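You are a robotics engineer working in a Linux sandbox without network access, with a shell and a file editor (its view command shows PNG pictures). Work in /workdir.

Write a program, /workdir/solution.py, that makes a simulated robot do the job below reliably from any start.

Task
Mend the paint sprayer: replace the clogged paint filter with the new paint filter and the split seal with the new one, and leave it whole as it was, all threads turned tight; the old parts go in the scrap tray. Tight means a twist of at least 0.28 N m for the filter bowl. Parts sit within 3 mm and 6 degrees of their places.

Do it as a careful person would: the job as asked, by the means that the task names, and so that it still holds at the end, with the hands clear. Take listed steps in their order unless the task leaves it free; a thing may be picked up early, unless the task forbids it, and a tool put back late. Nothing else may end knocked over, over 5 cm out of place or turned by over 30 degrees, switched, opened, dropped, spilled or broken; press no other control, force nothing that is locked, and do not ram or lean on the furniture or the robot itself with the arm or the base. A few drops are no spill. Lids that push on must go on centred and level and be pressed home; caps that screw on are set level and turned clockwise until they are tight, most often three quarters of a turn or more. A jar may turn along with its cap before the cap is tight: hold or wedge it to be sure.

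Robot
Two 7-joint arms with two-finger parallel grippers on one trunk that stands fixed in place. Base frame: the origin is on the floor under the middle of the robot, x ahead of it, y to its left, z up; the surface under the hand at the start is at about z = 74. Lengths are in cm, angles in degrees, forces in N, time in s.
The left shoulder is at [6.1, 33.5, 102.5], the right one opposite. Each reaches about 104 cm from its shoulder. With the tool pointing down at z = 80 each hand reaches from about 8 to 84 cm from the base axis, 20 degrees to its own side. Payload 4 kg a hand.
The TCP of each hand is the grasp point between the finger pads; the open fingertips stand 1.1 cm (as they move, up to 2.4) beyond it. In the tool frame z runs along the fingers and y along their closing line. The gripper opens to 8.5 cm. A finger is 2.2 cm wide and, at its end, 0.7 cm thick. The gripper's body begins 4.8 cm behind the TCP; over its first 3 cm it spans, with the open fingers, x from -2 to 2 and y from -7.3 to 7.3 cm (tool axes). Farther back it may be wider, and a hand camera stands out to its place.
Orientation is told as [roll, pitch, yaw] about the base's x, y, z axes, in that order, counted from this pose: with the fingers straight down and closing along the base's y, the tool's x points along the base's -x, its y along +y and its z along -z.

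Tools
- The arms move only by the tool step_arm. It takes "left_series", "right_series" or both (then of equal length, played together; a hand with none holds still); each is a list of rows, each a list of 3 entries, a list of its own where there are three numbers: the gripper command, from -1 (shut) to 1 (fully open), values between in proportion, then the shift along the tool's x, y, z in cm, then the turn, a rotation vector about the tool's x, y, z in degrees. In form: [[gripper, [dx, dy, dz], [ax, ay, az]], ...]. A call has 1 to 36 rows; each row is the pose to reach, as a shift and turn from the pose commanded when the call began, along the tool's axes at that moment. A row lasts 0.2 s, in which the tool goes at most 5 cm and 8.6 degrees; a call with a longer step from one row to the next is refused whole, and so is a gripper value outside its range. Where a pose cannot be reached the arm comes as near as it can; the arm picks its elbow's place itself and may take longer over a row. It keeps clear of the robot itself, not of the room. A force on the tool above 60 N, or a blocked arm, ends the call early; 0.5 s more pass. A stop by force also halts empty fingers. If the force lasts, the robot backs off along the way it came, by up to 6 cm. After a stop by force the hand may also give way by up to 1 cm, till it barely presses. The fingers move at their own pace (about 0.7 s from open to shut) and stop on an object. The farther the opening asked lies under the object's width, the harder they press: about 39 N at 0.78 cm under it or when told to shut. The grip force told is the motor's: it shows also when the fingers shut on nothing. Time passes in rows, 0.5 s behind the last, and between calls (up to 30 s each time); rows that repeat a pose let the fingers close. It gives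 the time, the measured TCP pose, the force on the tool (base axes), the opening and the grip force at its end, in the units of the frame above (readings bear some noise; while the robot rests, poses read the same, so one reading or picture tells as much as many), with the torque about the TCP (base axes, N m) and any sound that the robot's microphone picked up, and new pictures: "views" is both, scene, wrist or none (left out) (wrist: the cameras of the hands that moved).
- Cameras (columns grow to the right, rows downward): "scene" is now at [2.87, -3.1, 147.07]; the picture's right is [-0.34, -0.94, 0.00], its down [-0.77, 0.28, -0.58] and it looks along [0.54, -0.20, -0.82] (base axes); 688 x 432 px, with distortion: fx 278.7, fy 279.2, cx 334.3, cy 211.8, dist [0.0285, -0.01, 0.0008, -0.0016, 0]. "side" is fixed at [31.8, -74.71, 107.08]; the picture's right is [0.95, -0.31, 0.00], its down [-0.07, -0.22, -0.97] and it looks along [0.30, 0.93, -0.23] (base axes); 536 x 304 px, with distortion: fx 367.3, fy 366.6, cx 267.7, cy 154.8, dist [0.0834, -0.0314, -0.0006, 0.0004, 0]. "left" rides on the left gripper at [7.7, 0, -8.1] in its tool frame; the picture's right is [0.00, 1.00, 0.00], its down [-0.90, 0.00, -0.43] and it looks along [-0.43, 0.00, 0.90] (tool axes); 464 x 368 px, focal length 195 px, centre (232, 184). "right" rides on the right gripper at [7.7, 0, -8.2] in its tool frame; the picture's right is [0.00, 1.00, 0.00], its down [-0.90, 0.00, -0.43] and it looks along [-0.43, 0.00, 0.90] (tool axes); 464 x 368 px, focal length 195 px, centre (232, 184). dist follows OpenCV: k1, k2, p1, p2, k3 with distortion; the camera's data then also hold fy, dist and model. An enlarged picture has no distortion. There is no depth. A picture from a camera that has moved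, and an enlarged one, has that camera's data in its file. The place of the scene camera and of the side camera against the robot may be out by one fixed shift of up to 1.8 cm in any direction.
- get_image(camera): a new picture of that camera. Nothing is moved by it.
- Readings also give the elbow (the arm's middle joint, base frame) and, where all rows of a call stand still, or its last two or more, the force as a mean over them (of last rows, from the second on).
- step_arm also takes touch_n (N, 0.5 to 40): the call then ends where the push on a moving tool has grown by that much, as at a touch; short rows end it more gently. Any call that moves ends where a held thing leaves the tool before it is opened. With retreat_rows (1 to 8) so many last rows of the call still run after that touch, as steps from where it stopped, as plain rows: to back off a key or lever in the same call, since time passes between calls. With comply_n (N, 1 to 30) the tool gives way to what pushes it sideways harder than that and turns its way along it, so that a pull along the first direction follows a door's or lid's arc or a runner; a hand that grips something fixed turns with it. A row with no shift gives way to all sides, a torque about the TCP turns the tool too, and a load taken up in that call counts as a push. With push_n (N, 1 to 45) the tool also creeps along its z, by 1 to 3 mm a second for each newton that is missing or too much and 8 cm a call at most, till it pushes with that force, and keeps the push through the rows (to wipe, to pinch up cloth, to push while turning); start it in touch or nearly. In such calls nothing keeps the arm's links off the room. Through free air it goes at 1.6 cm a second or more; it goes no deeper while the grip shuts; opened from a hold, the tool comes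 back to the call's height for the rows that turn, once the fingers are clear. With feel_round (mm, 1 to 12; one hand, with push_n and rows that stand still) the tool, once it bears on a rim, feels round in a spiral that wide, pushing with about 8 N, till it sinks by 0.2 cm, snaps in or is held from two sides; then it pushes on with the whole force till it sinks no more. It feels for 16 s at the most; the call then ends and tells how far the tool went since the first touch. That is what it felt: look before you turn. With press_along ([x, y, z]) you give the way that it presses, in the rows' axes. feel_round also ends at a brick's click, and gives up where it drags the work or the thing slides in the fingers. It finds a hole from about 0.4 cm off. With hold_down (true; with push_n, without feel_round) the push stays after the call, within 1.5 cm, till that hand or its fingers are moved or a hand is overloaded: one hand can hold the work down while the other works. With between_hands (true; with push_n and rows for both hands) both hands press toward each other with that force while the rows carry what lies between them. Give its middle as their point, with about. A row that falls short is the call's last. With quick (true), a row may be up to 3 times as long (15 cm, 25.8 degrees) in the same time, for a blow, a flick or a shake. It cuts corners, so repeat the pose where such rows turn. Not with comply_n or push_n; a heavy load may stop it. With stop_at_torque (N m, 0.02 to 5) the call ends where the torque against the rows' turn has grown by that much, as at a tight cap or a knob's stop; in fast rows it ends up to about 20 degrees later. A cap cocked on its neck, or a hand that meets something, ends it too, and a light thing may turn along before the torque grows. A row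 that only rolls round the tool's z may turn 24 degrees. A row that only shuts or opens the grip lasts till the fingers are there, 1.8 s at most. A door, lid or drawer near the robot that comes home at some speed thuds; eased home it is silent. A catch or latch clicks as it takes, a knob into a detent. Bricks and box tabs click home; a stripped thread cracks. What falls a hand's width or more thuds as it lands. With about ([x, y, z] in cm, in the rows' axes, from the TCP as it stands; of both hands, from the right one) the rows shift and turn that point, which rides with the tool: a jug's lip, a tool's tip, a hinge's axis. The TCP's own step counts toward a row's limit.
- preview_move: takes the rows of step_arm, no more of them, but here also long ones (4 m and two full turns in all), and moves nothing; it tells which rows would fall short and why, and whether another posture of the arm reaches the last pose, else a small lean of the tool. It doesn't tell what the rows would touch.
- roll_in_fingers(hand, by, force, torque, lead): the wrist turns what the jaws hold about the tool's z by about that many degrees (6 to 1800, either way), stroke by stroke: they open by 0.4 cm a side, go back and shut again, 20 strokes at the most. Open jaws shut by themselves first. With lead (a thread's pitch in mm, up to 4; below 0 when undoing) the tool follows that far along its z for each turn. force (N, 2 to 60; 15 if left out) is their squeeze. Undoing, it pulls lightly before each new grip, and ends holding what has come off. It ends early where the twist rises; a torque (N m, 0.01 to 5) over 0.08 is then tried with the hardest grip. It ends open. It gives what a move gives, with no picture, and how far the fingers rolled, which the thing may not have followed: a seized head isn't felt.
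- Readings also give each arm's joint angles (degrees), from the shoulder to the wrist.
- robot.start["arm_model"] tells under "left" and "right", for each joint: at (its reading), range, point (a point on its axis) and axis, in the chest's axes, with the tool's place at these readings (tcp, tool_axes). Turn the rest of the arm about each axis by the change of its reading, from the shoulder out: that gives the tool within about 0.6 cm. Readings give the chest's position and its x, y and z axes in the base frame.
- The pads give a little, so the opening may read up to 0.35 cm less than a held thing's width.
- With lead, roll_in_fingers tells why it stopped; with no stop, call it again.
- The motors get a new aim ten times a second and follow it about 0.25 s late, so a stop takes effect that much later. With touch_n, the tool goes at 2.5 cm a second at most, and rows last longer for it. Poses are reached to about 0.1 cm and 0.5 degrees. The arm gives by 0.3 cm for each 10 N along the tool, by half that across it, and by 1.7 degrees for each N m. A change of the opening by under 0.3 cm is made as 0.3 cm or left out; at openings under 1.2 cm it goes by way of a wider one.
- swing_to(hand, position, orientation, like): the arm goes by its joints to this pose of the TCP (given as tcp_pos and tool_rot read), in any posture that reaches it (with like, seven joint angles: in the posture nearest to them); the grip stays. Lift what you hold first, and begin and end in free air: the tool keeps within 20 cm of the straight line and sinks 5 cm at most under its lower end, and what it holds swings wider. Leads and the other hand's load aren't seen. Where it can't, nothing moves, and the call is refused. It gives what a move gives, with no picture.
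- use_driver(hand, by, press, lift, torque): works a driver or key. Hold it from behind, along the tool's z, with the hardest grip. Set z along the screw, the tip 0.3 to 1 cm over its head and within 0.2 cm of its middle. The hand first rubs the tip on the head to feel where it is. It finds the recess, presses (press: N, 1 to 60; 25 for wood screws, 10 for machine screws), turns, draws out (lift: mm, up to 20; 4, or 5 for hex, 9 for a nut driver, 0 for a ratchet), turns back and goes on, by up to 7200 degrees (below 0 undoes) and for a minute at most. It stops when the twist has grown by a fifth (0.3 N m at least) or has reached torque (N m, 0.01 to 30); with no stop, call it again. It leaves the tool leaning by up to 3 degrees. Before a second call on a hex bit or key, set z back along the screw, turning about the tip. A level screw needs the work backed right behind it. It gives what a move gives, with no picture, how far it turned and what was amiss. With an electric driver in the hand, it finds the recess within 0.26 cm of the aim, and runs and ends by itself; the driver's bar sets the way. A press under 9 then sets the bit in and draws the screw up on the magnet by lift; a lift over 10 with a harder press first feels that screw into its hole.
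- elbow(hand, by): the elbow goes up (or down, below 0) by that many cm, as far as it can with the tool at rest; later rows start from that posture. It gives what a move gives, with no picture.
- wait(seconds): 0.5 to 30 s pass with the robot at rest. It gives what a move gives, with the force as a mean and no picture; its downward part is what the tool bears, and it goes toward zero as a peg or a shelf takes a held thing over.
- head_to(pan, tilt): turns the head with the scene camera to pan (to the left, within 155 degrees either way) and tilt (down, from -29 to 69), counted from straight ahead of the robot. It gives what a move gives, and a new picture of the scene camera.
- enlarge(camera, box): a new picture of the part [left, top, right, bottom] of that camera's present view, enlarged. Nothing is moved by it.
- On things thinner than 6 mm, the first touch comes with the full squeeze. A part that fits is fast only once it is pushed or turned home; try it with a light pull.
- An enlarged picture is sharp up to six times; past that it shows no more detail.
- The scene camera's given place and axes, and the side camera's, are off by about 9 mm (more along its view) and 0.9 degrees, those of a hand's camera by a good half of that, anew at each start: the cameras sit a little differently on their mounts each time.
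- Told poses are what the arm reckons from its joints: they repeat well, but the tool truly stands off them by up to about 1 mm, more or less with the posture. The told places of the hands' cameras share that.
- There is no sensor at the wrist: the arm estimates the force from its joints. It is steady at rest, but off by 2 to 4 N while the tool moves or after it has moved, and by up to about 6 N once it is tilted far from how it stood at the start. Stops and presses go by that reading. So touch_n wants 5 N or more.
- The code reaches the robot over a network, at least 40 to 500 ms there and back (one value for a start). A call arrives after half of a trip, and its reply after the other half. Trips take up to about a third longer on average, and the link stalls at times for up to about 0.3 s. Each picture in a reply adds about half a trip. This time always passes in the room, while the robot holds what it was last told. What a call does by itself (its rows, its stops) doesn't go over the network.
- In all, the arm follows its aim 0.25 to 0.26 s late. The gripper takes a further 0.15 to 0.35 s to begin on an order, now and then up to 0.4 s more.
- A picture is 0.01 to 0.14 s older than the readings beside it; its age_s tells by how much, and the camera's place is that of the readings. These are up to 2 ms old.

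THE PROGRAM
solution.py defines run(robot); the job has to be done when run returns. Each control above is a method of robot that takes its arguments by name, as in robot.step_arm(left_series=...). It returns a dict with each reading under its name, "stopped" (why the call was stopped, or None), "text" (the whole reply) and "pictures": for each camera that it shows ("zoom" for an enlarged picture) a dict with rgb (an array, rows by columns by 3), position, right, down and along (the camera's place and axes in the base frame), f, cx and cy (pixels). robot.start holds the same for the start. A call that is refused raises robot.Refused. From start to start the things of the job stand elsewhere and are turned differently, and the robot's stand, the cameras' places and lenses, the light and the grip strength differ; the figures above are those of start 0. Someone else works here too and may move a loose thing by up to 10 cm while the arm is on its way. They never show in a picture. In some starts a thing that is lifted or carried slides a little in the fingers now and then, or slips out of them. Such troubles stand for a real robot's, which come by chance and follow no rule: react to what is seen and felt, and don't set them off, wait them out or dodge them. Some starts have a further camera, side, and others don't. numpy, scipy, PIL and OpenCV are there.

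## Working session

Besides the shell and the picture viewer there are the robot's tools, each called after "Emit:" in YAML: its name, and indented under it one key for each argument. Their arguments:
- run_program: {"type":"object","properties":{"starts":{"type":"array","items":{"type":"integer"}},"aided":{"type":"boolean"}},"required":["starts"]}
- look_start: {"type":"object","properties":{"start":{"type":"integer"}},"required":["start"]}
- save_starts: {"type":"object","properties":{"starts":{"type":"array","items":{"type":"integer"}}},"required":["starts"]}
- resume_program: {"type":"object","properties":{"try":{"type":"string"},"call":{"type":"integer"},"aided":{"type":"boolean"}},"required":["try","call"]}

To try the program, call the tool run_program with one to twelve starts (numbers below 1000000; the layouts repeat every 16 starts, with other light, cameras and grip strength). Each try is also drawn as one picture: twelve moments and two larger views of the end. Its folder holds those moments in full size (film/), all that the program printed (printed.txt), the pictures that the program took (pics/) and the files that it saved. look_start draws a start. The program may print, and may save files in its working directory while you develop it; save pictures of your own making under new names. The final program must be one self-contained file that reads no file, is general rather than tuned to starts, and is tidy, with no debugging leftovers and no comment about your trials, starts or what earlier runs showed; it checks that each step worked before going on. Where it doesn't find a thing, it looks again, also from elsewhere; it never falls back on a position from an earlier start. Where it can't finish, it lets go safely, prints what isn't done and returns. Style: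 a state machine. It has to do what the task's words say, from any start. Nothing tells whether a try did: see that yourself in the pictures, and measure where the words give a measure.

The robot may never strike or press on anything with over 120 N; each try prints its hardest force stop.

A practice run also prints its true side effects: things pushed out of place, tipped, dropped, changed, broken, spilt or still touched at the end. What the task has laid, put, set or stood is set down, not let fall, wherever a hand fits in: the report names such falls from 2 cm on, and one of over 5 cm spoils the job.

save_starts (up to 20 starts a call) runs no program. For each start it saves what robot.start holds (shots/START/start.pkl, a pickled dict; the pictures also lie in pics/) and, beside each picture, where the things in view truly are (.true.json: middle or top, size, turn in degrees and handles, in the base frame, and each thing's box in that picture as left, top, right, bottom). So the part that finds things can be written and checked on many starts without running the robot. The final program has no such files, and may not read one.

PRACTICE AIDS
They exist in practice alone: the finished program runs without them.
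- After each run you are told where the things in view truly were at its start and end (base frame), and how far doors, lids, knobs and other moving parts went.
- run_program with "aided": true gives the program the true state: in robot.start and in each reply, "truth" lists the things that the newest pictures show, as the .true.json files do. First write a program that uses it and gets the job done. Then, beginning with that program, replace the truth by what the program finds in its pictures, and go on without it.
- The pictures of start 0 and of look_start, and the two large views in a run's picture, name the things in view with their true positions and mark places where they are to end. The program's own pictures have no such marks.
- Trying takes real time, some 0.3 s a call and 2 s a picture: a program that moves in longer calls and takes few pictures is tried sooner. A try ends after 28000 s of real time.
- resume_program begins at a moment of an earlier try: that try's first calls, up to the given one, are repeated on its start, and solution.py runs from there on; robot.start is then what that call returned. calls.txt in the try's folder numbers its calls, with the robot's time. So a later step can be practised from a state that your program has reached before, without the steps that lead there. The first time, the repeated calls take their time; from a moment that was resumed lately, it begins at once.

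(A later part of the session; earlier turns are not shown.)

```bash
cd /workdir; cat src/50_find.py src/52_find2.py
```

```text
# ---------------------------------------------------------------- finding things

def level_map(view, image, centre, half, step):
    """The image laid out on the level of centre, with the place of each cell and whether it shows."""
    ticks = np.arange(-half, half + step / 2, step)
    places = centre + np.stack(np.meshgrid(ticks, ticks, [0.0], indexing="ij"), -1)[:, :, 0]
    pixels = view.project(places)
    return sample(image, pixels), places, view.inside(pixels)


def spot_ring(view, near, half):
    """The middle of the orange ring that lies level within half of near, or None."""
    step = 0.16
    image, places, shown = level_map(view, view.layer("orange"), near, half + 3, step)
    x, y = np.meshgrid(*[np.arange(-18, 19) * step] * 2, indexing="ij")
    radius, sector = np.hypot(x, y), np.floor(np.arctan2(y, x) / np.pi * 4) % 8

    def mean_over(low, high, part):
        kernel = ((radius > low) & (radius < high) & part).astype(np.float32)
        return cv2.filter2D(image, -1, kernel / kernel.sum())

    steps = [mean_over(1.55, 2.0, sector == k) - np.maximum(mean_over(0.6, 1.2, sector == k),
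                                                            mean_over(2.35, 2.8, sector == k)) for k in range(8)]
    score = np.sort(steps, axis=0)[1:5].mean(0) * shown
    best = np.unravel_index(score.argmax(), score.shape)
    return places[best] if score[best] > 0.035 else None


def measure_ring(view, seal, spread, reaches=(0.3, 0.15, 0.07, 0.04)):
    """The orange ring fitted near a guess, or None; spread is for its place and its tilt."""
    side = frame_about(seal.axis)[:, :2]

    def ring_of(x):
        return seal_at(seal.name, x[:3], turn(side @ x[3:]) @ seal.axis)

    numbers, shares = fit_edges([view], "orange", lambda x, _: ring_edge(view.pose.p, ring_of(x)),
                                [*seal.centre, 0, 0], spread, reaches)
    return ring_of(numbers) if shares[0] > 0.5 else None


def ring_edge(eye, seal):
    return cylinder_edge(eye, seal.centre, seal.axis, SEAL_RADIUS, SEAL_OUTLINE, side_count=1)


def solve_mount(views, marks, centre):
    """The camera's mount and the ring's middle, from the pixels at which the views show it."""
    def misses(x):
        for view in views:
            view.remount(x[:6])
        off = [(view.project(x[6:]) - mark) / view.scale_at(x[6:]) / 0.05 for view, mark in zip(views, marks)]
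        return np.concatenate(off + [x[:6] / MOUNT_SPREAD, (x[6:] - centre) / [3.0, 3.0, 0.2]])

    fit = least_squares(misses, np.concatenate([np.zeros(6), centre]))
    return fit.x[:6], fit.x[6:], np.abs(misses(fit.x)[:2 * len(views)]).max() * 0.05


def refine_mount(views, mount, centre):
    """The same from the ring's whole outline."""
    def model(x, view):
        view.remount(x[:6])
        return ring_edge(view.pose.p, seal_at("new seal", x[6:]))

    numbers, _ = fit_edges(views, "orange", model, np.concatenate([mount, centre]),
                           np.concatenate([MOUNT_SPREAD, [1.0, 1.0, 0.1]]), (0.2, 0.1, 0.05))
    return numbers[:6], numbers[6:]


def spot_gearboxes(view):
    """The middles of the green patches that have the gearbox's size, the best first."""
    found = []
    for patch in view.patches("green"):
        middle, long, short, heading = footprint(view, patch, BENCH_Z + 10.5)
        filled = len(patch) / max(cv2.contourArea(cv2.convexHull(patch.astype(np.float32))), 1)
        if 7.0 < short and long < 19.0 and filled > 0.6:
            found.append((abs(short - 9.5) + 3 * (1 - filled), middle, heading))
    return [entry[1:] for entry in sorted(found, key=lambda entry: entry[0])]


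def fit_level_box(view, layer, pose, corners, rounding, reaches):
    """A level box's pose fitted near a guess, and the share of its outline that the picture bears out."""
    def pose_of(x):
        return level_pose([x[0], x[1], pose.p[2]], x[2])

    numbers, shares = fit_edges([view], layer, lambda x, _: box_edge(view.pose.p, Box("", pose_of(x), *corners), rounding),
                                [*pose.p[:2], heading_of(pose.R[:, 0])], [3.0, 3.0, 15.0], reaches)
    return pose_of(numbers), shares[0]


def find_disc(view, near, radii, half, step=0.12):
    """The middle of some level circles, sought within half of near, and how well they show."""
    edge = join_edges([circle_edge(near, UP, radius, 40) for radius in radii])
    shifts = level_grid(half, step)
    scores = match_edge(view, edge, shifts, 0.6 * step)
    return near + shifts[scores.argmax()], scores.max()


def find_standing_bowl(view, top, half):
    """The bowl whose top is within half of a guess, or None."""
    top, _ = find_disc(view, top - UP * 0.15, (CAP_FACE, CAP_RADIUS), half)
    bowl, share = measure_bowl(view, bowl_at(top + UP * (0.15 - BOWL_LENGTH / 2)), [0.3, 0.3, 0.4, 0.1, 0.1], False)
    log('bowl share',round(share,2),bowl.end(1))
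    return bowl if share > 0.5 else None


def find_sprayer(view):
    """The pose of the sprayer, with its bowl on, from a view from above; or None."""
    corners = np.array(SPRAYER_BOXES["gearbox"])
    for middle, heading in spot_gearboxes(view)[:2]:
        found = []
        for quarter in range(4):
            R = turn(UP * (heading + 90 * quarter))
            guess = Pose(at_height(middle - R @ corners.mean(0), BENCH_Z), R)
            pose, share = fit_level_box(view, "green", guess, corners, GEARBOX_ROUNDING, (1.5, 0.7, 0.3))
            top, score = find_disc(view, pose.p + UP * (BOWL_HOME + BOWL_LENGTH - 0.15), (CAP_FACE, CAP_RADIUS), 1.2)
            found.append((score * (share > 0.4), pose, top))
        _, pose, top = max(found, key=lambda entry: entry[0])
        bowl = find_standing_bowl(view, top + UP * 0.15, 0.2)
        if bowl is not None:
            swing = heading_of(pose.to_world(corners.mean(0)) - bowl.centre) - heading_of(corners.mean(0))
            return level_pose(at_height(bowl.centre, BENCH_Z), swing)
    return None


def find_block(view, ring):
    """The pose of the block on whose peg the ring lies, or None."""
    top = np.array([(x, y, BLOCK_BOX[1][2]) for x in np.arange(3.0, 8.6, 0.5) for y in (-2.3, -1.9, 1.9, 2.3)])
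    poses = [level_pose(at_height(ring, BENCH_Z), heading) for heading in range(0, 360, 4)]
    pixels = view.project(np.array([pose.to_world(top) for pose in poses]))
    brightness = np.where(view.inside(pixels), sample(view.layer("colour")[..., 1], pixels), 0).mean(1)
    pose, share = fit_level_box(view, "colour", poses[brightness.argmax()], BLOCK_BOX, 0.05, (0.5, 0.2))
    return pose if share > 0.45 and flat_distance(pose.p, ring) < 0.8 else None


def spot_tray(view):
    """A rough pose of the red tray, or None."""
    for patch in view.patches("red")[:3]:
        middle, long, short, heading = footprint(view, patch, BENCH_Z + TRAY_HEIGHT - 0.7)
        if 8.0 < short and 11.0 < long < 20.0:
            return level_pose(at_height(middle, BENCH_Z), heading)
    return None


def find_tray(view):
    guess = spot_tray(view)
    if guess is None:
        return None
    corners = (-TRAY_HALF, -TRAY_HALF, 0), (TRAY_HALF, TRAY_HALF, TRAY_HEIGHT)
    pose, share = fit_level_box(view, "red", guess, corners, 0.2, (1.5, 0.7, 0.3))
    return pose if share > 0.55 else None


def filter_edge(eye, part):
    """The edges of the filter's two coloured caps."""
    parts = []
    for end in (1, -1):
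        axis = end * part.axis
        inner = part.end(end) - axis * FILTER_CAP
        points, tangents, out, _ = circle_edge(inner, axis, FILTER_RADIUS if (eye - inner) @ axis > 0 else MESH_RADIUS, 48)
        parts.append((points, tangents, 0.2 * out - axis, np.sum(unit(eye - points) * out, 1) > 0.1))
        points, tangents, out, shown = cylinder_edge(eye, part.end(end) - axis * (FILTER_CAP + FILTER_BEVEL) / 2, axis,
                                                     FILTER_RADIUS, FILTER_CAP - FILTER_BEVEL, 48, 5)
        parts.append((points, tangents, out, shown & ((points - part.end(end)) @ axis > 0.02 - FILTER_CAP)))
    return join_edges(parts)


def measure_filter(views, part, spread, reaches=(0.4, 0.2, 0.1, 0.05)):
    """The new filter fitted near a guess, and the least share of its edges that a view bears out.

    spread is for its place and its tilt."""
    side = frame_about(part.axis)[:, :2]

    def part_of(x):
        return filter_at(part.name, x[:3], turn(side @ x[3:]) @ part.axis)

    numbers, shares = fit_edges(views, "blue", lambda x, view: filter_edge(view.pose.p, part_of(x)),
                                [*part.centre, 0, 0], spread, reaches)
    return part_of(numbers), shares.min()


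def find_filter(view):
    """The new filter, standing or lying, from the blue patches of its caps; or None."""
    patches = [patch for patch in view.patches("blue")[:5]
               if len(patch) > 0.25 * view.scale_at(view.on_level(patch[0], BENCH_Z)) ** 2]
    guesses = []
    for patch in patches:
        corners = cv2.convexHull(patch.astype(np.float32))[:, 0]
        middle = cv2.minEnclosingCircle(corners)[0]
        top = view.on_level(middle, BENCH_Z + FILTER_LENGTH)
        guesses.append(filter_at("new filter", top - UP * (FILTER_LENGTH - FILTER_CAP) / 2))
    for one, other in itertools.combinations(patches, 2):
        a, b = (view.on_level(patch.mean(0), BENCH_Z + FILTER_RADIUS + 0.3) for patch in (one, other))
        if abs(flat_distance(a, b) - (FILTER_LENGTH - FILTER_CAP)) < 1.2:
            guesses.append(filter_at("new filter", at_height((a + b) / 2, BENCH_Z + FILTER_RADIUS), b - a))
    fits = [measure_filter([view], guess, [1, 1, 0.5, 0.5, 0.5] if guess.axis[2] > 0.5 else [1, 1, 0.2, 5, 5],
                           (0.6, 0.3, 0.15, 0.08)) for guess in guesses]
    part, share = max(fits, key=lambda fit: fit[1], default=(None, 0))
    return part if share > 0.45 else None


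def neck_edge(eye, foot, covered):
    """The rims of the neck; covered leaves out those under the seal."""
    parts = [circle_edge(foot + UP * height, UP, radius, 48) for radius, height in NECK_TOP_RIMS]
    for radius, height in () if covered else NECK_SIDE_RIMS:
        points, tangents, out, _ = circle_edge(foot + UP * height, UP, radius, 48)
        parts.append((points, tangents, out, out @ unit(at_height(eye - foot, 0)) > 0.1))
    return join_edges(parts)


def measure_neck(view, foot, covered, half=0.5):
    """The foot of the open neck, sought level within half of a guess, and how much of it shows."""
    points, tangents, out, shown = neck_edge(view.pose.p, foot, covered)
    shown = shown & view.sees(points)
    if shown.sum() < 40:
        return foot, 0.0
    shifts = level_grid(half, 0.04)
    foot = foot + shifts[match_edge(view, (points, tangents, out, shown), shifts, 0.03).argmax()]
    numbers, shares = fit_edges([view], "colour", lambda x, _: neck_edge(view.pose.p, foot + [*x, 0], covered),
                                [0, 0], [0.1, 0.1], (0.06, 0.04))
    return foot + [*numbers, 0], shares[0]


def bowl_edge(eye, bowl, whole):
    """The edges of the bowl's cap, and if whole, of its barrel and collar too."""
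    top, foot, axis = bowl.end(1), bowl.end(-1), bowl.axis
    parts = [circle_edge(top, axis, CAP_FACE, 48), circle_edge(top - 0.3 * axis, axis, CAP_RADIUS, 48)]
    if whole:
        points, tangents, out, _ = circle_edge(foot, axis, COLLAR_RADIUS, 120)
        parts.append((points, tangents, out, np.sum(unit(eye - points) * out, 1) > 0.02))
        parts.append(tuple(column[-24:] for column in cylinder_edge(eye, foot + 5.5 * axis, axis, BARREL_RADIUS, 5.5, 8, 12)))
    return join_edges(parts)


def measure_bowl(view, bowl, spread, whole, reaches=(0.25, 0.12, 0.06)):
    """The bowl fitted near a guess, and the share of its edges that show; spread is for its top's place and its tilt."""
    side = frame_about(bowl.axis)[:, :2]

    def bowl_of(x):
        axis = turn(side @ x[3:]) @ bowl.axis
        return bowl_at(x[:3] - axis * BOWL_LENGTH / 2, axis)

    numbers, shares = fit_edges([view], "colour", lambda x, _: bowl_edge(view.pose.p, bowl_of(x), whole),
                                [*bowl.end(1), 0, 0], spread, reaches)
    return bowl_of(numbers), shares[0]


def plain_room(view, centre, half):
    """Places on the bench round centre, and how far plain bench shows round each."""
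    step = 0.4
    image, places, shown = level_map(view, view.layer("colour"), at_height(centre, BENCH_Z), half, step)
    shown &= view.sees(places)
    light = image.mean(2)
    tint = image - light[..., None]
    grain = np.hypot(*np.gradient(cv2.GaussianBlur(light, (0, 0), 0.8)))
    plain = (shown & (np.linalg.norm(tint - np.median(tint[shown], axis=0), axis=2) < 0.1)
             & (np.abs(light - np.median(light[shown])) < 0.45) & (grain < 0.05))
    plain = cv2.medianBlur(np.pad(plain, 2).astype(np.uint8), 3)
    return places, cv2.distanceTransform(plain, cv2.DIST_L2, 5)[2:-2, 2:-2] * step
```

```bash
cd /workdir; cat src/60_work.py src/70_job.py; cat dev_log.py dev_job.py
```

```text
# ---------------------------------------------------------------- handwork

class Worker:
    """Looking, taking and setting down, with whichever arm suits."""

    def __init__(self, robot):
        self.robot = robot
        self.bench = Bench()
        self.planner = Planner(self.bench)
        self.arms = [Arm(robot, "right"), Arm(robot, "left")]
        self.bench.claim([arm.pose.p for arm in self.arms])

    def park(self, arm):
        if np.linalg.norm(arm.pose.p - arm.rest.p) > 1.5:
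            arm.go(self.planner.route(arm, arm.rest))

    def travel(self, arm, goal):
        for other in self.arms:
            if other is not arm:
                self.park(other)
        arm.go(self.planner.route(arm, goal))
        arm.check_hold()

    # -- looking

    def views(self, point, radius, count=3, whole=False, without=(), slope=0.0):
        """Pictures of the space round a point, each from another side."""
        arms = [arm for arm in self.arms if arm.load is not None] or self.arms
        eyes = self.planner.eyes_over(point, radius, (0, 0.3, 0.55))
        marks = rim(point, UP, 0.4 * radius, 6)[0]
        solids = [solid for solid in self.bench.solids(without) if solid.top() > point[2] + 1]
        costs = [4 * np.mean(~in_sight(eye, marks, solids, 1.5))
                 + 2 * abs(flat_distance(eye, point) / (eye - point)[2] - slope) for eye in eyes]
        options = [(cost, arm, pose, k) for arm in arms
                   for cost, pose, k in self.planner.viewpoints(arm, point, radius, eyes)]
        for _ in range(count if options else 0):
            _, arm, pose, k = min(options, key=lambda o: o[0] + costs[o[3]] + self.planner.effort(o[1], o[2]))
            costs = [cost + 0.15 * max(35 - angle_between(eye - point, eyes[k] - point), 0)
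                     for cost, eye in zip(costs, eyes)]
            self.travel(arm, pose)
            yield arm.look(None if whole else ball(point, radius))

    def find_near(self, finder, point, radius, count=3, **options):
        """What the finder makes of the first view of a place in which it finds anything."""
        for view in self.views(point, radius, count, **options):
            found = finder(view)
            if found is not None:
                return found
        return None

    def search(self, finder, without=()):
        """Looks over the whole bench, from several places, till the finder finds its thing."""
        for x, y in ((6, -6), (-8, -4), (14, -14), (-4, 16), (14, 4), (-4, -22)):
            point = self.bench.sprayer.to_world([x, y, 2.0])
            found = self.find_near(finder, point, 15.0, 1, whole=True, without=without)
            if found is not None:
                return found
        return None

    def free_places(self, shun):
        """(cost, place) for clear spots of the bench, away from the places to shun."""
        centre = self.bench.sprayer.to_world([-4.0, 6.0, 0.0])
        for view in self.views(centre, 15.0, whole=True):
            places, room = plain_room(view, centre, 26.0)
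            places, room = places[::3, ::3].reshape(-1, 3), room[::3, ::3].ravel()
            for solid in self.bench.solids(["bench"]):
                room = np.minimum(room, np.min([solid.distance(places + UP * h) for h in (0.5, 5.0)], axis=0))
            near = np.min([np.linalg.norm((places - point)[:, :2], axis=1) for point in shun], axis=0)
            cost = (np.maximum(6.0 - room, 0) + 0.3 * np.maximum(17.0 - near, 0)
                    + 0.05 * np.linalg.norm(places - self.bench.sprayer.p, axis=1)
                    + 0.5 * np.maximum(self.bench.outside(places), 0))
            best = [i for i in np.argsort(cost) if room[i] > 4.2][:12:2]
            if best:
                return [(cost[i] - cost[best[0]], places[i]) for i in best]
        raise Setback("no clear spot shows on the bench")

    # -- taking and leaving

    def reach_for(self, part, grips, targets, measure, rises=(HOVER, HOVER), room=FINGER_ROOM):
        """Brings an open hand round the part; gives the arm, and the part in its frame."""
        ends = [part]
        if abs(part.axis[2]) < 0.5:
            ends.append(Cylinder(part.name, part.centre, -part.axis, part.radius, part.length))
        plan = self.planner.best_grip(self.arms, ends, grips, targets, rises)
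        if plan is None:
            raise Setback(f"no hand fits round the {part.name}")
        arm, load, pose, part = plan
        arm.set_opening(2 * part.radius + room)
        self.travel(arm, pose.shifted(UP * HOVER))
        view = arm.look(np.concatenate([ball(part.end(end), part.radius + 1.2) for end in (1, -1)]))
        seen = measure(view, part)
        if seen is None or flat_distance(seen.centre, part.centre) > 0.8:
            raise Setback(f"the {part.name} is not where it was")
        self.bench.parts[part.name] = seen
        pose = aligned(pose, load, seen)
        arm.settle(pose.shifted(UP * HOVER), 0.05)
        if arm.feel(-UP * HOVER, 9.0, 0.5):
            raise Setback(f"the fingers met something on their way to the {part.name}")
        arm.settle(pose, 0.05)
        return arm, load

    def take(self, part, grips, targets, measure, rise=HOVER):
        """Picks the part up in a grip that suits one of the targets; gives the arm."""
        arm, load = self.reach_for(part, grips, targets, measure, (rise, HOVER))
        arm.set_opening(2 * part.radius - 0.9)
        arm.load = load
        arm.check_hold()
        self.lift(arm, rise)
        return arm

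    def lift(self, arm, rise):
        name = arm.load.name
        if arm.feel(UP * 1.5, 15.0, 0.3):
            arm.load = None
            raise Setback(f"the {name} does not come free")
        del self.bench.parts[name]
        arm.shift(UP * (rise - 1.5), 1.5)
        arm.check_hold()

    def hover_over(self, arm, targets, rise=HOVER):
        """Carries the load to above the best of the targets; gives the pose that has it there, and the target."""
        _, pose, target = self.planner.best_pose(arm, arm.load, targets, rise)
        if pose is None:
            raise Setback(f"the hand cannot bring the {arm.load.name} to its place")
        self.travel(arm, pose.shifted(UP * rise))
        return pose, target

    def lower(self, arm, pose, beyond=0.4):
        """Goes straight down to the pose, gently, till a touch; gives how far above the pose that was."""
        gap = arm.pose.p[2] - pose.p[2]
        if gap < 1.6 or not arm.feel(-UP * (gap - 1.3), 7.0, 0.45):
            arm.settle(pose.shifted(UP * 1.3))
            arm.feel(-UP * (1.3 + beyond), 6.0, 0.12)
        arm.check_hold()
        return arm.pose.p[2] - pose.p[2]

    def release(self, arm):
        part, arm.load = arm.load.carried(arm.pose), None
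        self.bench.parts[part.name] = part
        arm.set_opening(2 * part.radius + FINGER_ROOM)
        arm.shift(UP * HOVER, 1.0)

    def set_down(self, arm, pose):
        if self.lower(arm, pose, 1.0) > 1.0:
            raise Setback(f"the {arm.load.name} met something before it was down")
        self.release(arm)

    def fit(self, arm, target_at, sight, rise, tolerance):
        """Lowers the load on to the neck till it is at its depth.

        sight(arm) measures the load and gives the neck's foot; target_at(foot) is the load's place."""
        pose, _ = self.hover_over(arm, [(0, target_at(self.bench.sprayer.p))], rise)
        for along, across in FIT_NUDGES:
            self.stand_aside(arm, pose.shifted(UP * rise))
            foot = sight(arm)
            way = unit(at_height(arm.pose.R[:, 0], 0))
            pose = aligned(pose, arm.load, target_at(foot + tolerance * (along * way + across * np.cross(UP, way))))
            arm.settle(pose.shifted(UP * rise), 0.05)
            gap = self.lower(arm, pose)
            log('fit gap',round(gap,2),'foot',foot,'nudge',along,across)
            if gap < 0.4:
                return
            arm.shift(UP * (pose.p[2] + rise - arm.pose.p[2]), 1.0)
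        raise Setback(f"the {arm.load.name} does not go home")

    def stand_aside(self, arm, hover):
        """Steps back from above the neck till the load no longer hides it from the camera."""
        away = unit(at_height(self.bench.sprayer.p - arm.eye(hover), 0))
        marks = rim(self.bench.neck(NECK_TOP), UP, 1.5, 12)[0]
        body = body_of(arm.opening, arm.load)

        def cost(pose):
            hidden = ~in_sight(arm.eye(pose), marks, hand_boxes(pose, arm.opening) + [arm.load.carried(pose)])
            return (10 * hidden.mean() + arm.strain(pose) + 0.3 * self.planner.risk([pose], body)
                    + 0.1 * np.linalg.norm(pose.p - hover.p))

        pose = min((hover.shifted(away * back + UP * up) for back in range(5) for up in (0, 1.5)), key=cost)
        arm.go(straight(arm.pose, pose, 1.5))
        arm.check_hold()


# ---------------------------------------------------------------- the job

class Job(Worker):
    """The state machine. Each state is a method that checks its own result and names the next state."""

    def __init__(self, robot):
        super().__init__(robot)
        self.gearbox = self.ring = self.rough_tray = None
        self.turned = 0.0

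    def run(self):
        state, setbacks = "survey", []
        while state != "done":
            log('STATE',state)
            try:
                state = getattr(self, state)()
            except (Setback, self.robot.Refused) as setback:
                print(f"{state}: {setback}")
                return
        for arm in self.arms:
            self.park(arm)

    # -- getting to know the bench

    def survey(self):
        """Finds the sprayer and the new seal roughly, with the head's camera."""
        for arm in self.arms:
            self.park(arm)
        for pan, tilt in (self.robot.start["head pan, tilt"], (0, 52), (25, 50), (-25, 50), (50, 50), (-50, 50)):
            scene = View(self.robot.head_to(pan=pan, tilt=tilt)["pictures"]["scene"])
            for gearbox, _ in spot_gearboxes(scene)[:3]:
                level = at_height(gearbox, BENCH_Z + PEG_SHOULDER + SEAL_THICKNESS)
                close = View(enlarged(self.robot, "scene", scene, rim(level, UP, 33.0, 8)[0]))
                ring = spot_ring(close, level, 33.0)
                if ring is not None and np.hypot(*ring[:2]) < 100:
                    self.gearbox, self.ring = gearbox, ring - UP * SEAL_THICKNESS / 2
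                    self.rough_tray = spot_tray(scene)
                    self.bench.ground = None
                    self.bench.claim(np.concatenate([ball(gearbox, 5.0), ball(ring, 3.0)]))
                    return "calibrate"
        raise Setback("the sprayer and the new seal do not show")

    def calibrate(self):
        """Measures how each hand's camera sits on its mount, from views of the new seal."""
        for arm in self.arms[::-1]:
            views, marks, centre = [], [], self.ring
            for pose in self.planner.calibration_poses(arm, centre):
                self.travel(arm, pose)
                view = arm.look(ball(centre, 5.0 if views else 8.0))
                top = spot_ring(view, centre + UP * SEAL_THICKNESS / 2, 3.0 if views else 6.0)
                seal = None if top is None else measure_ring(view, seal_at("new seal", at_height(top, centre[2])), [1] * 5)
                if seal is not None:
                    views.append(view)
                    marks.append(view.project(seal.centre))
                    arm.mount, centre, worst = solve_mount(views, marks, self.ring)
            if len(views) < 4 or worst > 0.2:
                arm.mount = np.zeros(6)
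                raise Setback(f"the views of the {arm.side} camera do not agree")
            arm.mount, centre = refine_mount(views, arm.mount, centre)
            log('mount',arm.side,arm.mount,centre,len(views),round(worst,3))
            self.ring = at_height(centre, self.ring[2])
        return "chart"

    def chart(self):
        """Measures where everything stands."""
        bench = self.bench
        bench.block = self.find_near(lambda view: find_block(view, self.ring), self.ring, 11.0)
        between = at_height(self.gearbox + 6.0 * unit(self.ring - self.gearbox), BENCH_Z + 12.0)
        bench.sprayer = self.find_near(find_sprayer, between, 13.0, 4)
        if bench.sprayer is None or bench.block is None:
            bench.sprayer = None
            raise Setback("the sprayer or the seal's block does not show")
        for part in (self.bowl_on(bench.sprayer.p, 0.0), self.filter_in(bench.sprayer.p, "old filter"),
                     self.seal_on(bench.sprayer.p, "old seal"), seal_at("new seal", self.ring)):
            bench.parts[part.name] = part
        bench.ground = None
        bench.claim(np.concatenate([solid.surface(20.0) for solid in bench.solids(["bench"])]))
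        self.locate_tray(self.rough_tray)
        self.locate_filter()
        return "take_off_bowl"

    def locate_tray(self, guess):
        tray = None if guess is None else self.find_near(find_tray, guess.p + UP * 2, 12.0, 2, without=["tray"])
        if tray is None:
            guess = self.search(spot_tray, ["tray"])
            tray = None if guess is None else self.find_near(find_tray, guess.p + UP * 2, 12.0, without=["tray"])
        if tray is None:
            raise Setback("the scrap tray does not show")
        self.bench.tray = tray
        self.bench.claim(Box("tray", tray, (-TRAY_HALF, -TRAY_HALF, 0), (TRAY_HALF, TRAY_HALF, 1)).surface(20.0))

    def locate_filter(self):
        guess = self.search(find_filter, ["new filter"])
        part = None if guess is None else self.find_near(find_filter, guess.centre, 6.0, without=["new filter"], slope=0.45)
        if part is None:
            raise Setback("the new filter does not show")
        self.bench.parts[part.name] = part
        self.bench.claim(ball(part.centre, 2.0))

    # -- where the parts belong

    @staticmethod
    def bowl_on(foot, undone=THREAD_LENGTH):
        return bowl_at(foot + UP * (BOWL_HOME + undone + BOWL_LENGTH / 2))

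    @staticmethod
    def filter_in(foot, name="new filter"):
        return filter_at(name, foot + UP * (NECK_SEAT + FILTER_LENGTH / 2))

    @staticmethod
    def seal_on(foot, name="new seal"):
        return seal_at(name, foot + UP * (NECK_SEAT + SEAL_THICKNESS / 2))

    def tray_places(self, name):
        """(cost, target) for an old part in the tray: the filter lies along a wall if a hand can lay it so."""
        tray, places = self.bench.tray, []
        for side in range(0, 360, 90):
            frame = Pose(tray.p + UP * TRAY_FLOOR, tray.R @ turn(UP * side))
            if name == "old filter":
                places += [(0, filter_at(name, frame.to_world([-0.8, y, FILTER_RADIUS]), -frame.R[:, 0])) for y in (-2.2, 2.2)]
                places.append((25, filter_at(name, frame.to_world([2.0, 2.0, FILTER_LENGTH / 2]))))
            else:
                places += [(0, seal_at(name, frame.to_world([2.4, y, SEAL_THICKNESS / 2]))) for y in (0.0, 2.0)]
        others = [part for part in self.bench.parts.values() if part.name != name]
        gaps = [min(other.distance(target.surface(1.0)).min() for other in others) for _, target in places]
        return [(cost + 2 * max(2.0 - gap, 0), target) for (cost, target), gap in zip(places, gaps) if gap > 0.4]

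    # -- the steps

    def take_off_bowl(self):
        bench = self.bench
        shun = [bench.sprayer.p, bench.tray.p, bench.parts["new seal"].centre, bench.parts["new filter"].centre]
        targets = [(cost, bowl_at(place + UP * BOWL_LENGTH / 2)) for cost, place in self.free_places(shun)]
        arm, load = self.reach_for(bench.parts["bowl"], BOWL_GRIPS, targets, self.see_bowl, (BOWL_RISE, HOVER), 2.4)
        for _ in range(4):
            reply = arm.read(self.robot.roll_in_fingers(hand=arm.side, by=-1800, force=30, lead=-THREAD_PITCH_MM))
            if "come off" in (reply["stopped"] or ""):
                break
        else:
            raise Setback("the bowl does not come off its thread")
        arm.grip, arm.load = -1.0, load
        self.lift(arm, BOWL_RISE)
        self.sight_bowl(arm)
        self.set_down(arm, self.hover_over(arm, targets)[0])
        return "scrap_filter"

    def scrap_filter(self):
        self.scrap("old filter", OLD_FILTER_GRIPS, self.see_old_filter)
        return "scrap_seal"

    def scrap_seal(self):
        self.scrap("old seal", SEAL_GRIPS, self.see_old_seal)
        return "fit_seal"

    def scrap(self, name, grips, measure):
        arm = self.take(self.bench.parts[name], grips, self.tray_places(name), measure)
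        pose, _ = self.hover_over(arm, self.tray_places(name))
        arm.look()
        self.set_down(arm, pose)
        arm.look(ball(self.bench.tray.p, 8))

    def fit_seal(self):
        target = self.seal_on(self.bench.sprayer.p)
        arm = self.take(self.bench.parts["new seal"], SEAL_GRIPS, [(0, target)], self.see_new_seal)
        self.fit(arm, self.seal_on, self.sight_seal, HOVER, 0.09)
        self.release(arm)
        seal = measure_ring(arm.look(ball(target.centre, 3.5)), target, [0.3, 0.3, 0.5, 10, 10])
        log('seal set',None if seal is None else (seal.centre-target.centre,angle_between(seal.axis,UP)))
        self.bench.parts["new seal"] = target
        return "fit_filter"

    def fit_filter(self):
        target = self.filter_in(self.bench.sprayer.p)
        arm = self.take(self.bench.parts["new filter"], NEW_FILTER_GRIPS, [(0, target)], self.see_new_filter)
        self.fit(arm, self.filter_in, self.sight_filter, HOVER, 0.16)
        self.release(arm)
        part, share = measure_filter([arm.look(ball(target.centre, 5.5))], target, [0.3, 0.3, 0.5, 5, 5])
        log('filter set',part.centre-target.centre,angle_between(part.axis,UP),share)
        self.bench.parts["new filter"] = target
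        return "put_on_bowl"

    def put_on_bowl(self):
        target = self.bowl_on(self.bench.sprayer.p)
        arm, load = self.reach_for(self.bench.parts["bowl"], BOWL_GRIPS, [(0, target)], self.see_bowl, (HOVER, BOWL_RISE), 2.4)
        arm.set_opening(0)
        arm.load = load
        self.lift(arm, HOVER)
        self.fit(arm, self.bowl_on, self.sight_bowl, BOWL_RISE, 0.2)
        arm.load = None
        for _ in range(5):
            reply = arm.read(self.robot.roll_in_fingers(hand=arm.side, by=1800, force=30, lead=THREAD_PITCH_MM,
                                                        torque=TIGHT_TORQUE))
            if "twist" in (reply["stopped"] or "") and reply["fingers rolled"] < 15:
                break
        self.bench.parts["bowl"] = self.bowl_on(self.bench.sprayer.p, 0.0)
        arm.set_opening(FULL_OPENING)
        arm.shift(UP * HOVER, 1.0)
        self.see_bowl(arm.look(ball(self.bench.parts["bowl"].end(1), 4.0)), self.bench.parts["bowl"])
        return "done"

    # -- a last look before a grip

    @staticmethod
    def see_bowl(view, bowl):
        seen = find_standing_bowl(view, bowl.end(1), 0.7)
        return None if seen is None else bowl_at(at_height(seen.centre, bowl.centre[2]))

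    @staticmethod
    def see_old_filter(view, part):
        top, score = find_disc(view, part.end(1), (FILTER_RADIUS, FILTER_BORE), 0.6, 0.06)
        log('old filter',top,score)
        return filter_at(part.name, top - UP * FILTER_LENGTH / 2)

    def see_old_seal(self, view, part):
        foot, share = measure_neck(view, self.bench.sprayer.p, True)
        log('old seal',foot,share)
        return self.seal_on(foot, part.name) if share > 0.4 else None

    @staticmethod
    def see_new_seal(view, part):
        seen = measure_ring(view, part, [0.5, 0.5, 0.05, 0.5, 0.5], (0.6, 0.3, 0.15, 0.07, 0.04))
        return None if seen is None else seal_at(part.name, seen.centre)

    @staticmethod
    def see_new_filter(view, part):
        tilt = 0.3 if part.axis[2] > 0.5 else 4.0
        seen, share = measure_filter([view], part, [0.5, 0.5, 0.3, tilt, tilt])
        log('new filter',seen.centre,seen.axis,share)
        return seen if share > 0.4 else None

    # -- the load and the neck in one picture

    def sight(self, arm):
        load = arm.load.carried(arm.pose)
        points = [ball(load.end(end), load.radius + 0.7) for end in (1, -1)] + [ball(self.bench.neck(NECK_SEAT), 2.8)]
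        view = arm.look(np.concatenate(points))
        return view, arm.load.carried(view.tool)

    def neck_past(self, arm, view, load, covered):
        arm.load = load.carried(view.tool.inverse())
        view.blockers.append(load)
        foot, share = measure_neck(view, self.bench.sprayer.p, covered)
        log('sight',arm.load.centre,arm.load.axis,'neck',foot,round(share,2))
        return foot if share > 0.4 else self.bench.sprayer.p

    def sight_seal(self, arm):
        view, seal = self.sight(arm)
        seal = measure_ring(view, seal, [0.4, 0.4, 0.3, 10, 10], (0.6, 0.3, 0.15, 0.07, 0.04))
        if seal is None:
            raise Setback("the new seal does not show in the fingers")
        return self.neck_past(arm, view, seal, False)

    def sight_filter(self, arm):
        view, part = self.sight(arm)
        part, share = measure_filter([view], part, [0.3, 0.3, 0.2, 5, 5], (0.6, 0.3, 0.15, 0.07, 0.04))
        log('share',share)
        if share < 0.4:
            raise Setback("the new filter does not show in the fingers")
        return self.neck_past(arm, view, part, True)

    def sight_bowl(self, arm):
        view, bowl = self.sight(arm)
        seen, share = measure_bowl(view, bowl, [0.3, 0.3, 0.3, 0.1, 0.1], False)
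        arm.load = seen.carried(view.tool.inverse())
        view.blockers += [seen, self.filter_in(self.bench.sprayer.p)]
        seal = measure_ring(view, self.seal_on(self.bench.sprayer.p), [0.3, 0.3, 0.02, 0.1, 0.1])
        log('sight bowl',arm.load.centre,arm.load.axis,share,None if seal is None else seal.centre)
        return self.bench.sprayer.p if seal is None else at_height(seal.centre, BENCH_Z)


def run(robot):
    Job(robot).run()

# ================= dev only
import builtins, json, time as _time, traceback, pickle
_T0=_time.time()
np.set_printoptions(precision=2,suppress=True,linewidth=200)
def log(*a):
    with open('log.txt','a') as f: builtins.print(f'[{DEV.n:3d} {DEV.t:6.1f} {_time.process_time():5.1f}]',*a,file=f)
def print(*a):
    log('PRINT',*a); builtins.print(*a)
class DEV:
    n=0; t=0.0; truth={}; robot=None
class Tap:
    def __init__(s,robot): s._r=robot; s.start=robot.start; s.Refused=robot.Refused; s._truth(robot.start); DEV.robot=s
    def _truth(s,o):
        for x in o.get('truth') or []:
            if 'size' in x and 'centre' in x: DEV.truth[x['name']]=x
    def __getattr__(s,k):
        f=getattr(s._r,k)
        def g(**kw):
            DEV.n+=1
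            o=f(**kw); DEV.t=o.get('time',DEV.t); s._truth(o)
            if k in('roll_in_fingers',) or (o.get('stopped') and 'as much as was asked' not in o['stopped']) or 'out of reach' in o['text'] or 'sound' in o['text'] or 'heard' in o['text']:
                log(k,{a:b for a,b in kw.items() if 'series' not in a},'->',[l for l in o['text'].split('\n') if not l.startswith(('left_','right_','chest','head','time')) and 'joints allow' not in l and 'truth' not in l[:12]][:4])
            return o
        return g
_look=Arm.look
def look(self,points=None):
    v=_look(self,points); v.n=DEV.n
    import sys
    tag='/'.join(sys._getframe(k).f_code.co_name for k in (3,2,1))
    with open('views.jsonl','a') as f: f.write(json.dumps(dict(n=DEV.n,tag=tag,side=self.side,mount=list(self.mount),opening=self.opening,tool=[v.tool.p.tolist(),v.tool.R.tolist()],pos=v.told.p.tolist(),f=v.focal[0],
        load=None if self.load is None else [self.load.name,self.load.centre.tolist(),self.load.axis.tolist()],truth=DEV.truth))+'\n')
    return v
Arm.look=look
def _tr(n):
    k={'bowl':'filter bowl','new filter':'new paint filter','old filter':'clogged paint filter','old seal':'split seal'}.get(n,n); t=DEV.truth.get(k)
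    return None if t is None else (t['centre'],t['tilt'])
_bg=Planner.best_grip
def best_grip(self,arms,parts,*a):
    r=_bg(self,arms,parts,*a)
    if r: log('GRIP',parts[0].name,r[0].side,'slant',round(np.degrees(np.arcsin(r[1].axis[0]))),'at',r[2].p,'lean',np.round(split_attitude(r[2].R)[0][:2]),'hd',round(split_attitude(r[2].R)[1]),'posture',np.round(r[0].posture(r[2]),1),'risk',round(self.risk([r[2]],body_of(2*r[1].radius+FINGER_ROOM),[r[1].name]),1),'part',r[3].centre,'truth',_tr(parts[0].name))
    return r
Planner.best_grip=best_grip
_ho=Worker.hover_over
def hover_over(self,arm,*a):
    r=_ho(self,arm,*a); log('HOVER',arm.load.name,r[1].centre,r[1].axis,'lean',np.round(split_attitude(r[0].R)[0][:2]),'hd',round(split_attitude(r[0].R)[1]),'posture',np.round(arm.posture(r[0]),1),'risk',round(self.planner.risk([r[0]],body_of(2*arm.load.radius+FINGER_ROOM)),1),'open',arm.opening); return r
Worker.hover_over=hover_over
_lo=Worker.lower
def lower(self,arm,*a):
    r=_lo(self,arm,*a); log('LOWER gap',round(r,2),'F',arm.force,'open',arm.opening); return r
Worker.lower=lower
def run(robot):
    try: Job(Tap(robot)).run()
    except Exception: log(traceback.format_exc()); raise
```

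```bash
cd /workdir; cat devlib.py; cat t10.py; ls runs; cat runs/018_start1/log.txt | cut -c1-260
```

```text
import pickle, json, glob, os, sys, time
from PIL import Image
for _f in sorted(glob.glob('/workdir/src/*.py')): exec(compile(open(_f).read(),_f,'exec'))
np.set_printoptions(precision=2,suppress=True,linewidth=170)
def draw(img,v,P,col=(0,255,0),s=1):
    for u in v.project(P):
        if np.all(np.abs(u)<5000): cv2.circle(img,(int(round(((u[0]+.5)*s-.5)*16)),int(round(((u[1]+.5)*s-.5)*16))),10,col,-1,cv2.LINE_AA,4)
def big(v,s): return cv2.resize(v.rgb,None,fx=s,fy=s,interpolation=cv2.INTER_CUBIC)
def show(ims,cols,name='/tmp/m.png'):
    h=max(i.shape[0] for i in ims); w=max(i.shape[1] for i in ims)
    W=np.zeros((h*((len(ims)+cols-1)//cols),w*cols,3),np.uint8)
    for k,i in enumerate(ims): W[(k//cols)*h:(k//cols)*h+i.shape[0],(k%cols)*w:(k%cols)*w+i.shape[1]]=i
    cv2.imwrite(name,W[...,::-1])
def wirebox(img,v,b,col=(255,255,0),s=1):
    C=b.pose.to_world(np.array(list(itertools.product(*zip(-b.half,b.half)))))
    if (v.pose.to_local(C)[:,2]<1).any(): return
    U=(v.project(C)+.5)*s-.5
    for i in range(8):
        for k in (1,2,4):
            if not i&k: cv2.line(img,tuple(np.round(U[i]).astype(int).tolist()),tuple(np.round(U[i|k]).astype(int).tolist()),col,1,cv2.LINE_AA)
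def load(path):
    j=json.load(open(path+'.json')); j['rgb']=np.array(Image.open(path+'.png').convert('RGB'))
    for k in ('position','right','down','along'): j[k]=np.array(j[k])
    return j
def truth_of(i):
    seen={}
    for f in glob.glob(f'/workdir/shots/{i}/pics/*.true.json'):
        for t in json.load(open(f))['things']:
            if 'centre' in t: seen[t['name']]=t
    return seen

def views_of_run(d, tag=None):
    """Views of a run, rebuilt with their mounts."""
    js=[(f[:-5],json.load(open(f))) for f in sorted(glob.glob(d+'/pics/*.json')) if 'true' not in f and 'scene' not in f and 'side' not in f]
    out=[]; k=0
    for l in open(d+'/views.jsonl'):
        r=json.loads(l)
        while k<len(js) and not (np.allclose(js[k][1]['position'],r['pos'],atol=.02) and abs(js[k][1]['f']-r['f'])<.2 and not js[k][0].endswith(('000_left','000_right'))): k+=1
        if k==len(js): break
        name=js[k][0]; k+=1
        if tag and tag not in r['tag']: continue
        v=View(load(name),np.array(r['mount'])); v.tool=Pose(*r['tool']); v.hand=hand_boxes(v.tool,r['opening']); v.blockers=list(v.hand); v.r=r; v.name=name; v.truth=r['truth']
        out.append(v)
    return out
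def crop(img,u,half):
    x,y=int(u[0]),int(u[1]); p=cv2.copyMakeBorder(img,half,half,half,half,0); return p[max(y,0):max(y,0)+2*half,max(x,0):max(x,0)+2*half]
def small(im,s): return cv2.resize(im,None,fx=s,fy=s,interpolation=cv2.INTER_AREA)
RUNS=['runs/016_start4']+sorted(glob.glob('runs/017_start*'),key=lambda d:int(d.split('start')[1]))
log=print
def vw(r,m):
    v=View(r['pic'],m); v.tool=Pose(r['p'],Rotation.from_euler('xyz',r['rot'],degrees=True).as_matrix()@FINGERS_DOWN); v.hand=hand_boxes(v.tool,r['w']); v.blockers=list(v.hand); return v
from devlib import *
ims=[]
for d in sorted(glob.glob('runs/018_*'))[:2]:
    for v in [v for v in views_of_run(d) if 'sight_seal' in v.r['tag'] or 'scrap' in v.r['tag'] or 'take/reach' in v.r['tag']][:6]:
        ims.append(small(v.rgb,.6))
show(ims,6)
002_start0
003_start0
004_start0
005_start0
006_start0
007_start0
008_start0
009_start0
011_start0
012_start0
013_start0
014_start0
015_start4
016_start4
017_start0
017_start1
017_start12
017_start13
017_start2
017_start27
017_start3
017_start46
017_start5
017_start6
017_start7
017_start8
018_start1
018_start2
018_start4
018_start7
019_start7
[  2    2.6   0.7] STATE survey
[  6    9.1   1.1] STATE calibrate
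[ 18   30.0   2.4] mount left [ 0.95  0.6   0.47  0.51  0.3  -0.4 ] [66.49 -7.48 76.75] 6 0.027
[ 31   59.3   3.8] mount right [-0.38  0.17  0.03 -0.06  0.08  0.35] [66.55 -7.43 76.71] 6 0.024
[ 31   59.3   3.8] STATE chart
[ 38   78.4   4.7] bowl share 0.78 [59.04  5.06 90.08]
[ 44   88.5   6.2] STATE take_off_bowl
[ 46   92.0   6.9] GRIP bowl left slant 0 at [59.04  5.06 89.43] lean [0. 0.] hd 120 posture [10.7 70.4 25.3] risk 0.0 part [59.04  5.06 84.6 ] truth ([59.0, 5.0, 84.6], 0)
[ 49   97.4   7.0] bowl share 0.69 [58.99  5.06 90.07]
[ 52  166.4   7.1] roll_in_fingers {'hand': 'left', 'by': -1800, 'force': 30, 'lead': -2} -> ['fingers rolled: -760.0', 'strokes: 5']
[ 53  241.2   7.1] roll_in_fingers {'hand': 'left', 'by': -1800, 'force': 30, 'lead': -2} -> ['fingers rolled: -720.0', 'strokes: 5']
[ 54  280.4   7.1] roll_in_fingers {'hand': 'left', 'by': -1800, 'force': 30, 'lead': -2} -> ['fingers rolled: -350.0', 'strokes: 3', 'stopped: it has come off its thread and is still held']
[ 57  284.6   7.4] sight bowl [-0.16  0.04  5.24] [-0. -0. -1.] 0.8311688311688312 None
[ 59  294.8   7.5] HOVER bowl [48.24 21.06 79.4 ] [0. 0. 1.] lean [0. 0.] hd 135 posture [27.4 45.3 15.8] risk 0.0 open 4.88
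[ 65  305.9   7.5] LOWER gap 0.09 F [2.1 3.  0.3] open 4.88
[ 67  309.7   7.6] STATE scrap_filter
[ 67  309.7   8.4] GRIP old filter left slant 0 at [59.04  5.06 87.94] lean [0. 0.] hd 120 posture [11.1 68.3 25.1] risk 0.0 part [59.04  5.06 84.4 ] truth ([59.0, 5.0, 84.4], 0)
[ 70  315.6   8.5] old filter [58.98  5.12 88.  ] 0.8356848044042401
[ 76  329.2   8.6] HOVER old filter [53.32 -4.72 78.  ] [0. 0. 1.] lean [0. 0.] hd 105 posture [11.8 61.2 28.8] risk 0.0 open 2.32
[ 83  340.4   8.6] LOWER gap 0.05 F [0.5 2.  4.1] open 2.32
[ 86  344.2   8.7] STATE scrap_seal
[ 86  344.2  13.5] GRIP old seal left slant 0 at [59.04  5.06 83.19] lean [0. 0.] hd 120 posture [12.2 62.2 24.5] risk 1.3 part [59.04  5.06 81.04] truth ([59.0, 5.0, 81.0], 0)
[ 89  354.0  13.6] old seal [58.97  5.11 74.  ] 0.8055555555555556
[ 99  374.9  14.3] HOVER old seal [49.12 -7.12 74.64] [0. 0. 1.] lean [0. 0.] hd 15 posture [ 14.   53.4 113.1] risk 2.3 open 4.13
[106  386.2  14.3] LOWER gap -0.01 F [0.5 3.2 5.1] open 4.13
[109  390.1  14.4] STATE fit_seal
[109  390.1  16.2] GRIP new seal right slant 0 at [66.55 -7.43 78.44] lean [0. 0.] hd -150 posture [ 7.2 66.6 -1.2] risk 1.1 part [66.55 -7.43 76.64] truth ([66.5, -7.5, 76.6], 0)
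[122  421.4  16.5] HOVER new seal [59.04  5.06 81.04] [0. 0. 1.] lean [0. 0.] hd -120 posture [  6.9  71.  -18.7] risk 1.9 open 4.13
[124  422.9  16.7] sight [-0.05  0.04  1.82] [ 0.01 -0.   -1.  ] neck [59.04  5.04 74.  ] 0.76
[134  439.8  16.8] LOWER gap 0.03 F [-0.6  0.4  0. ] open 4.13
[134  439.8  16.8] fit gap 0.03 foot [59.04  5.04 74.  ] nudge 0 0
[137  443.7  16.9] seal set (array([0.09, 0.11, 0.16]), 0.6111530271539476)
[137  443.7  16.9] STATE fit_filter
[137  443.7  17.2] GRIP new filter right slant 12 at [65.58  1.75 80.75] lean [ -0. -12.] hd -177 posture [ 8.9 56.2 41.3] risk 0.0 part [65.82  1.72 77.24] truth ([65.7, 1.5, 77.6], 0)
[140  449.4  17.4] new filter [65.65  1.56 77.41] [-0. -0.  1.] 0.9166666666666666
[151  469.5  17.5] HOVER new filter [59.04  5.06 84.4 ] [0. 0. 1.] lean [  6. -10.] hd -150 posture [12.5 54.  15.7] risk 0.0 open 2.32
[153  470.9  17.8] share 0.8876404494382022
[153  470.9  17.9] sight [-0.58  0.06  3.5 ] [ 0.19 -0.01 -0.98] neck [59.06  5.08 74.  ] 0.7
[163  487.3  17.9] LOWER gap 0.51 F [-0.2 -0.6 -1.4] open 2.32
[163  487.3  17.9] fit gap 0.51 foot [59.06  5.08 74.  ] nudge 0 0
[166  490.6  18.2] share 0.9
[166  490.6  18.3] sight [-0.58  0.05  3.49] [ 0.19 -0.01 -0.98] neck [59.04  5.06 74.  ] 0.74
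[173  503.2  18.3] LOWER gap 0.55 F [-1.2  0.3  0.6] open 2.32
[173  503.2  18.3] fit gap 0.55 foot [59.04  5.06 74.  ] nudge 0 0
[176  506.6  18.7] share 0.9090909090909091
[176  506.6  18.7] sight [-0.58  0.05  3.49] [ 0.19 -0.01 -0.98] neck [59.06  5.08 74.  ] 0.72
[183  518.9  18.8] LOWER gap 0.67 F [-0.6 -0.4  0. ] open 2.32
[183  518.9  18.8] fit gap 0.67 foot [59.06  5.08 74.  ] nudge 1 0
[186  522.2  19.1] share 0.9090909090909091
[186  522.2  19.2] sight [-0.59  0.05  3.5 ] [ 0.19 -0.01 -0.98] neck [59.06  5.06 74.  ] 0.67
[193  534.9  19.2] LOWER gap 0.46 F [-1.4  1.8 -0.6] open 2.32
[193  534.9  19.2] fit gap 0.46 foot [59.06  5.06 74.  ] nudge -1 0
[196  538.4  19.6] share 0.8863636363636364
[196  538.4  19.6] sight [-0.58  0.04  3.5 ] [ 0.19 -0.   -0.98] neck [59.06  5.07 74.  ] 0.69
[205  553.6  19.7] LOWER gap 0.7 F [-0.8  0.6 -0.6] open 2.32
[205  553.6  19.7] fit gap 0.7 foot [59.06  5.07 74.  ] nudge 0 1
[208  556.9  20.0] share 0.9204545454545454
[208  556.9  20.1] sight [-0.57  0.04  3.49] [ 0.19 -0.   -0.98] neck [59.06  5.07 74.  ] 0.67
[218  573.1  20.1] LOWER gap 0.55 F [-0.4  0.6  0.9] open 2.32
[218  573.1  20.1] fit gap 0.55 foot [59.06  5.07 74.  ] nudge 0 -1
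[221  576.5  20.4] share 0.8620689655172413
[221  576.5  20.5] sight [-0.59  0.04  3.51] [ 0.19  0.   -0.98] neck [59.06  5.08 74.  ] 0.69
[228  589.1  20.5] LOWER gap 0.68 F [-1.2  0.8  1. ] open 2.32
[228  589.1  20.5] fit gap 0.68 foot [59.06  5.08 74.  ] nudge 2 0
[231  592.4  20.9] share 0.9204545454545454
[231  592.4  20.9] sight [-0.58  0.04  3.49] [ 0.19 -0.   -0.98] neck [59.05  5.05 74.  ] 0.78
[238  604.9  21.0] LOWER gap 0.65 F [-0.5  1.   0.3] open 2.32
[238  604.9  21.0] fit gap 0.65 foot [59.05  5.05 74.  ] nudge -2 0
[241  608.2  21.3] share 0.9090909090909091
[241  608.2  21.4] sight [-0.58  0.04  3.49] [ 0.19 -0.   -0.98] neck [59.05  5.08 74.  ] 0.75
[248  620.7  21.5] LOWER gap 0.7 F [-1.1 -0.4  1.1] open 2.32
[248  620.7  21.5] fit gap 0.7 foot [59.05  5.08 74.  ] nudge 1 1
[251  624.0  21.8] share 0.8863636363636364
[251  624.0  21.9] sight [-0.59  0.04  3.5 ] [ 0.19 -0.   -0.98] neck [59.07  5.06 74.  ] 0.72
[261  641.2  21.9] LOWER gap -0.2 F [-0.1  0.7  1.7] open 2.32
[261  641.2  21.9] fit gap -0.2 foot [59.07  5.06 74.  ] nudge -1 -1
[264  645.1  22.1] filter set [-0.06 -0.07 -0.2 ] 0.6335570025266068 0.7395833333333334
[264  645.1  22.1] STATE put_on_bowl
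[264  645.1  22.3] GRIP bowl left slant 0 at [48.18 21.1  84.32] lean [-0. -0.] hd 47 posture [ 27.7  44.4 104.1] risk 0.0 part [48.18 21.08 79.49] truth ([48.5, 20.9, 79.4], 0)
[268  656.0  22.4] bowl share 0.76 [48.53 20.99 84.86]
[280  677.2  22.5] HOVER bowl [59.04  5.06 85.4 ] [0. 0. 1.] lean [0. 0.] hd 45 posture [ 10.5  71.5 100.4] risk 0.0 open 4.93
[282  678.7  22.8] sight bowl [-0.04  0.06  4.85] [ 0.  0. -1.] 0.7638888888888888 [59.04  5.09 81.04]
[292  697.7  22.9] LOWER gap 0.15 F [-1.4  2.   2.2] open 4.93
[292  697.7  22.9] fit gap 0.15 foot [59.04  5.09 74.  ] nudge 0 0
[293  761.0  22.9] roll_in_fingers {'hand': 'left', 'by': 1800, 'force': 30, 'lead': 2, 'torque': 0.5} -> ['fingers rolled: 790.0', 'strokes: 5']
[294  832.0  22.9] roll_in_fingers {'hand': 'left', 'by': 1800, 'force': 30, 'lead': 2, 'torque': 0.5} -> ['fingers rolled: 656.0', 'strokes: 6', 'stopped: the twist at the wrist rose to the torque asked for']
[295  845.0  22.9] roll_in_fingers {'hand': 'left', 'by': 1800, 'force': 30, 'lead': 2, 'torque': 0.5} -> ['fingers rolled: 1.0', 'strokes: 2', 'stopped: the twist at the wrist rose to the torque asked for']
[298  848.9  23.0] bowl share 0.68 [59.03  5.05 90.1 ]
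```

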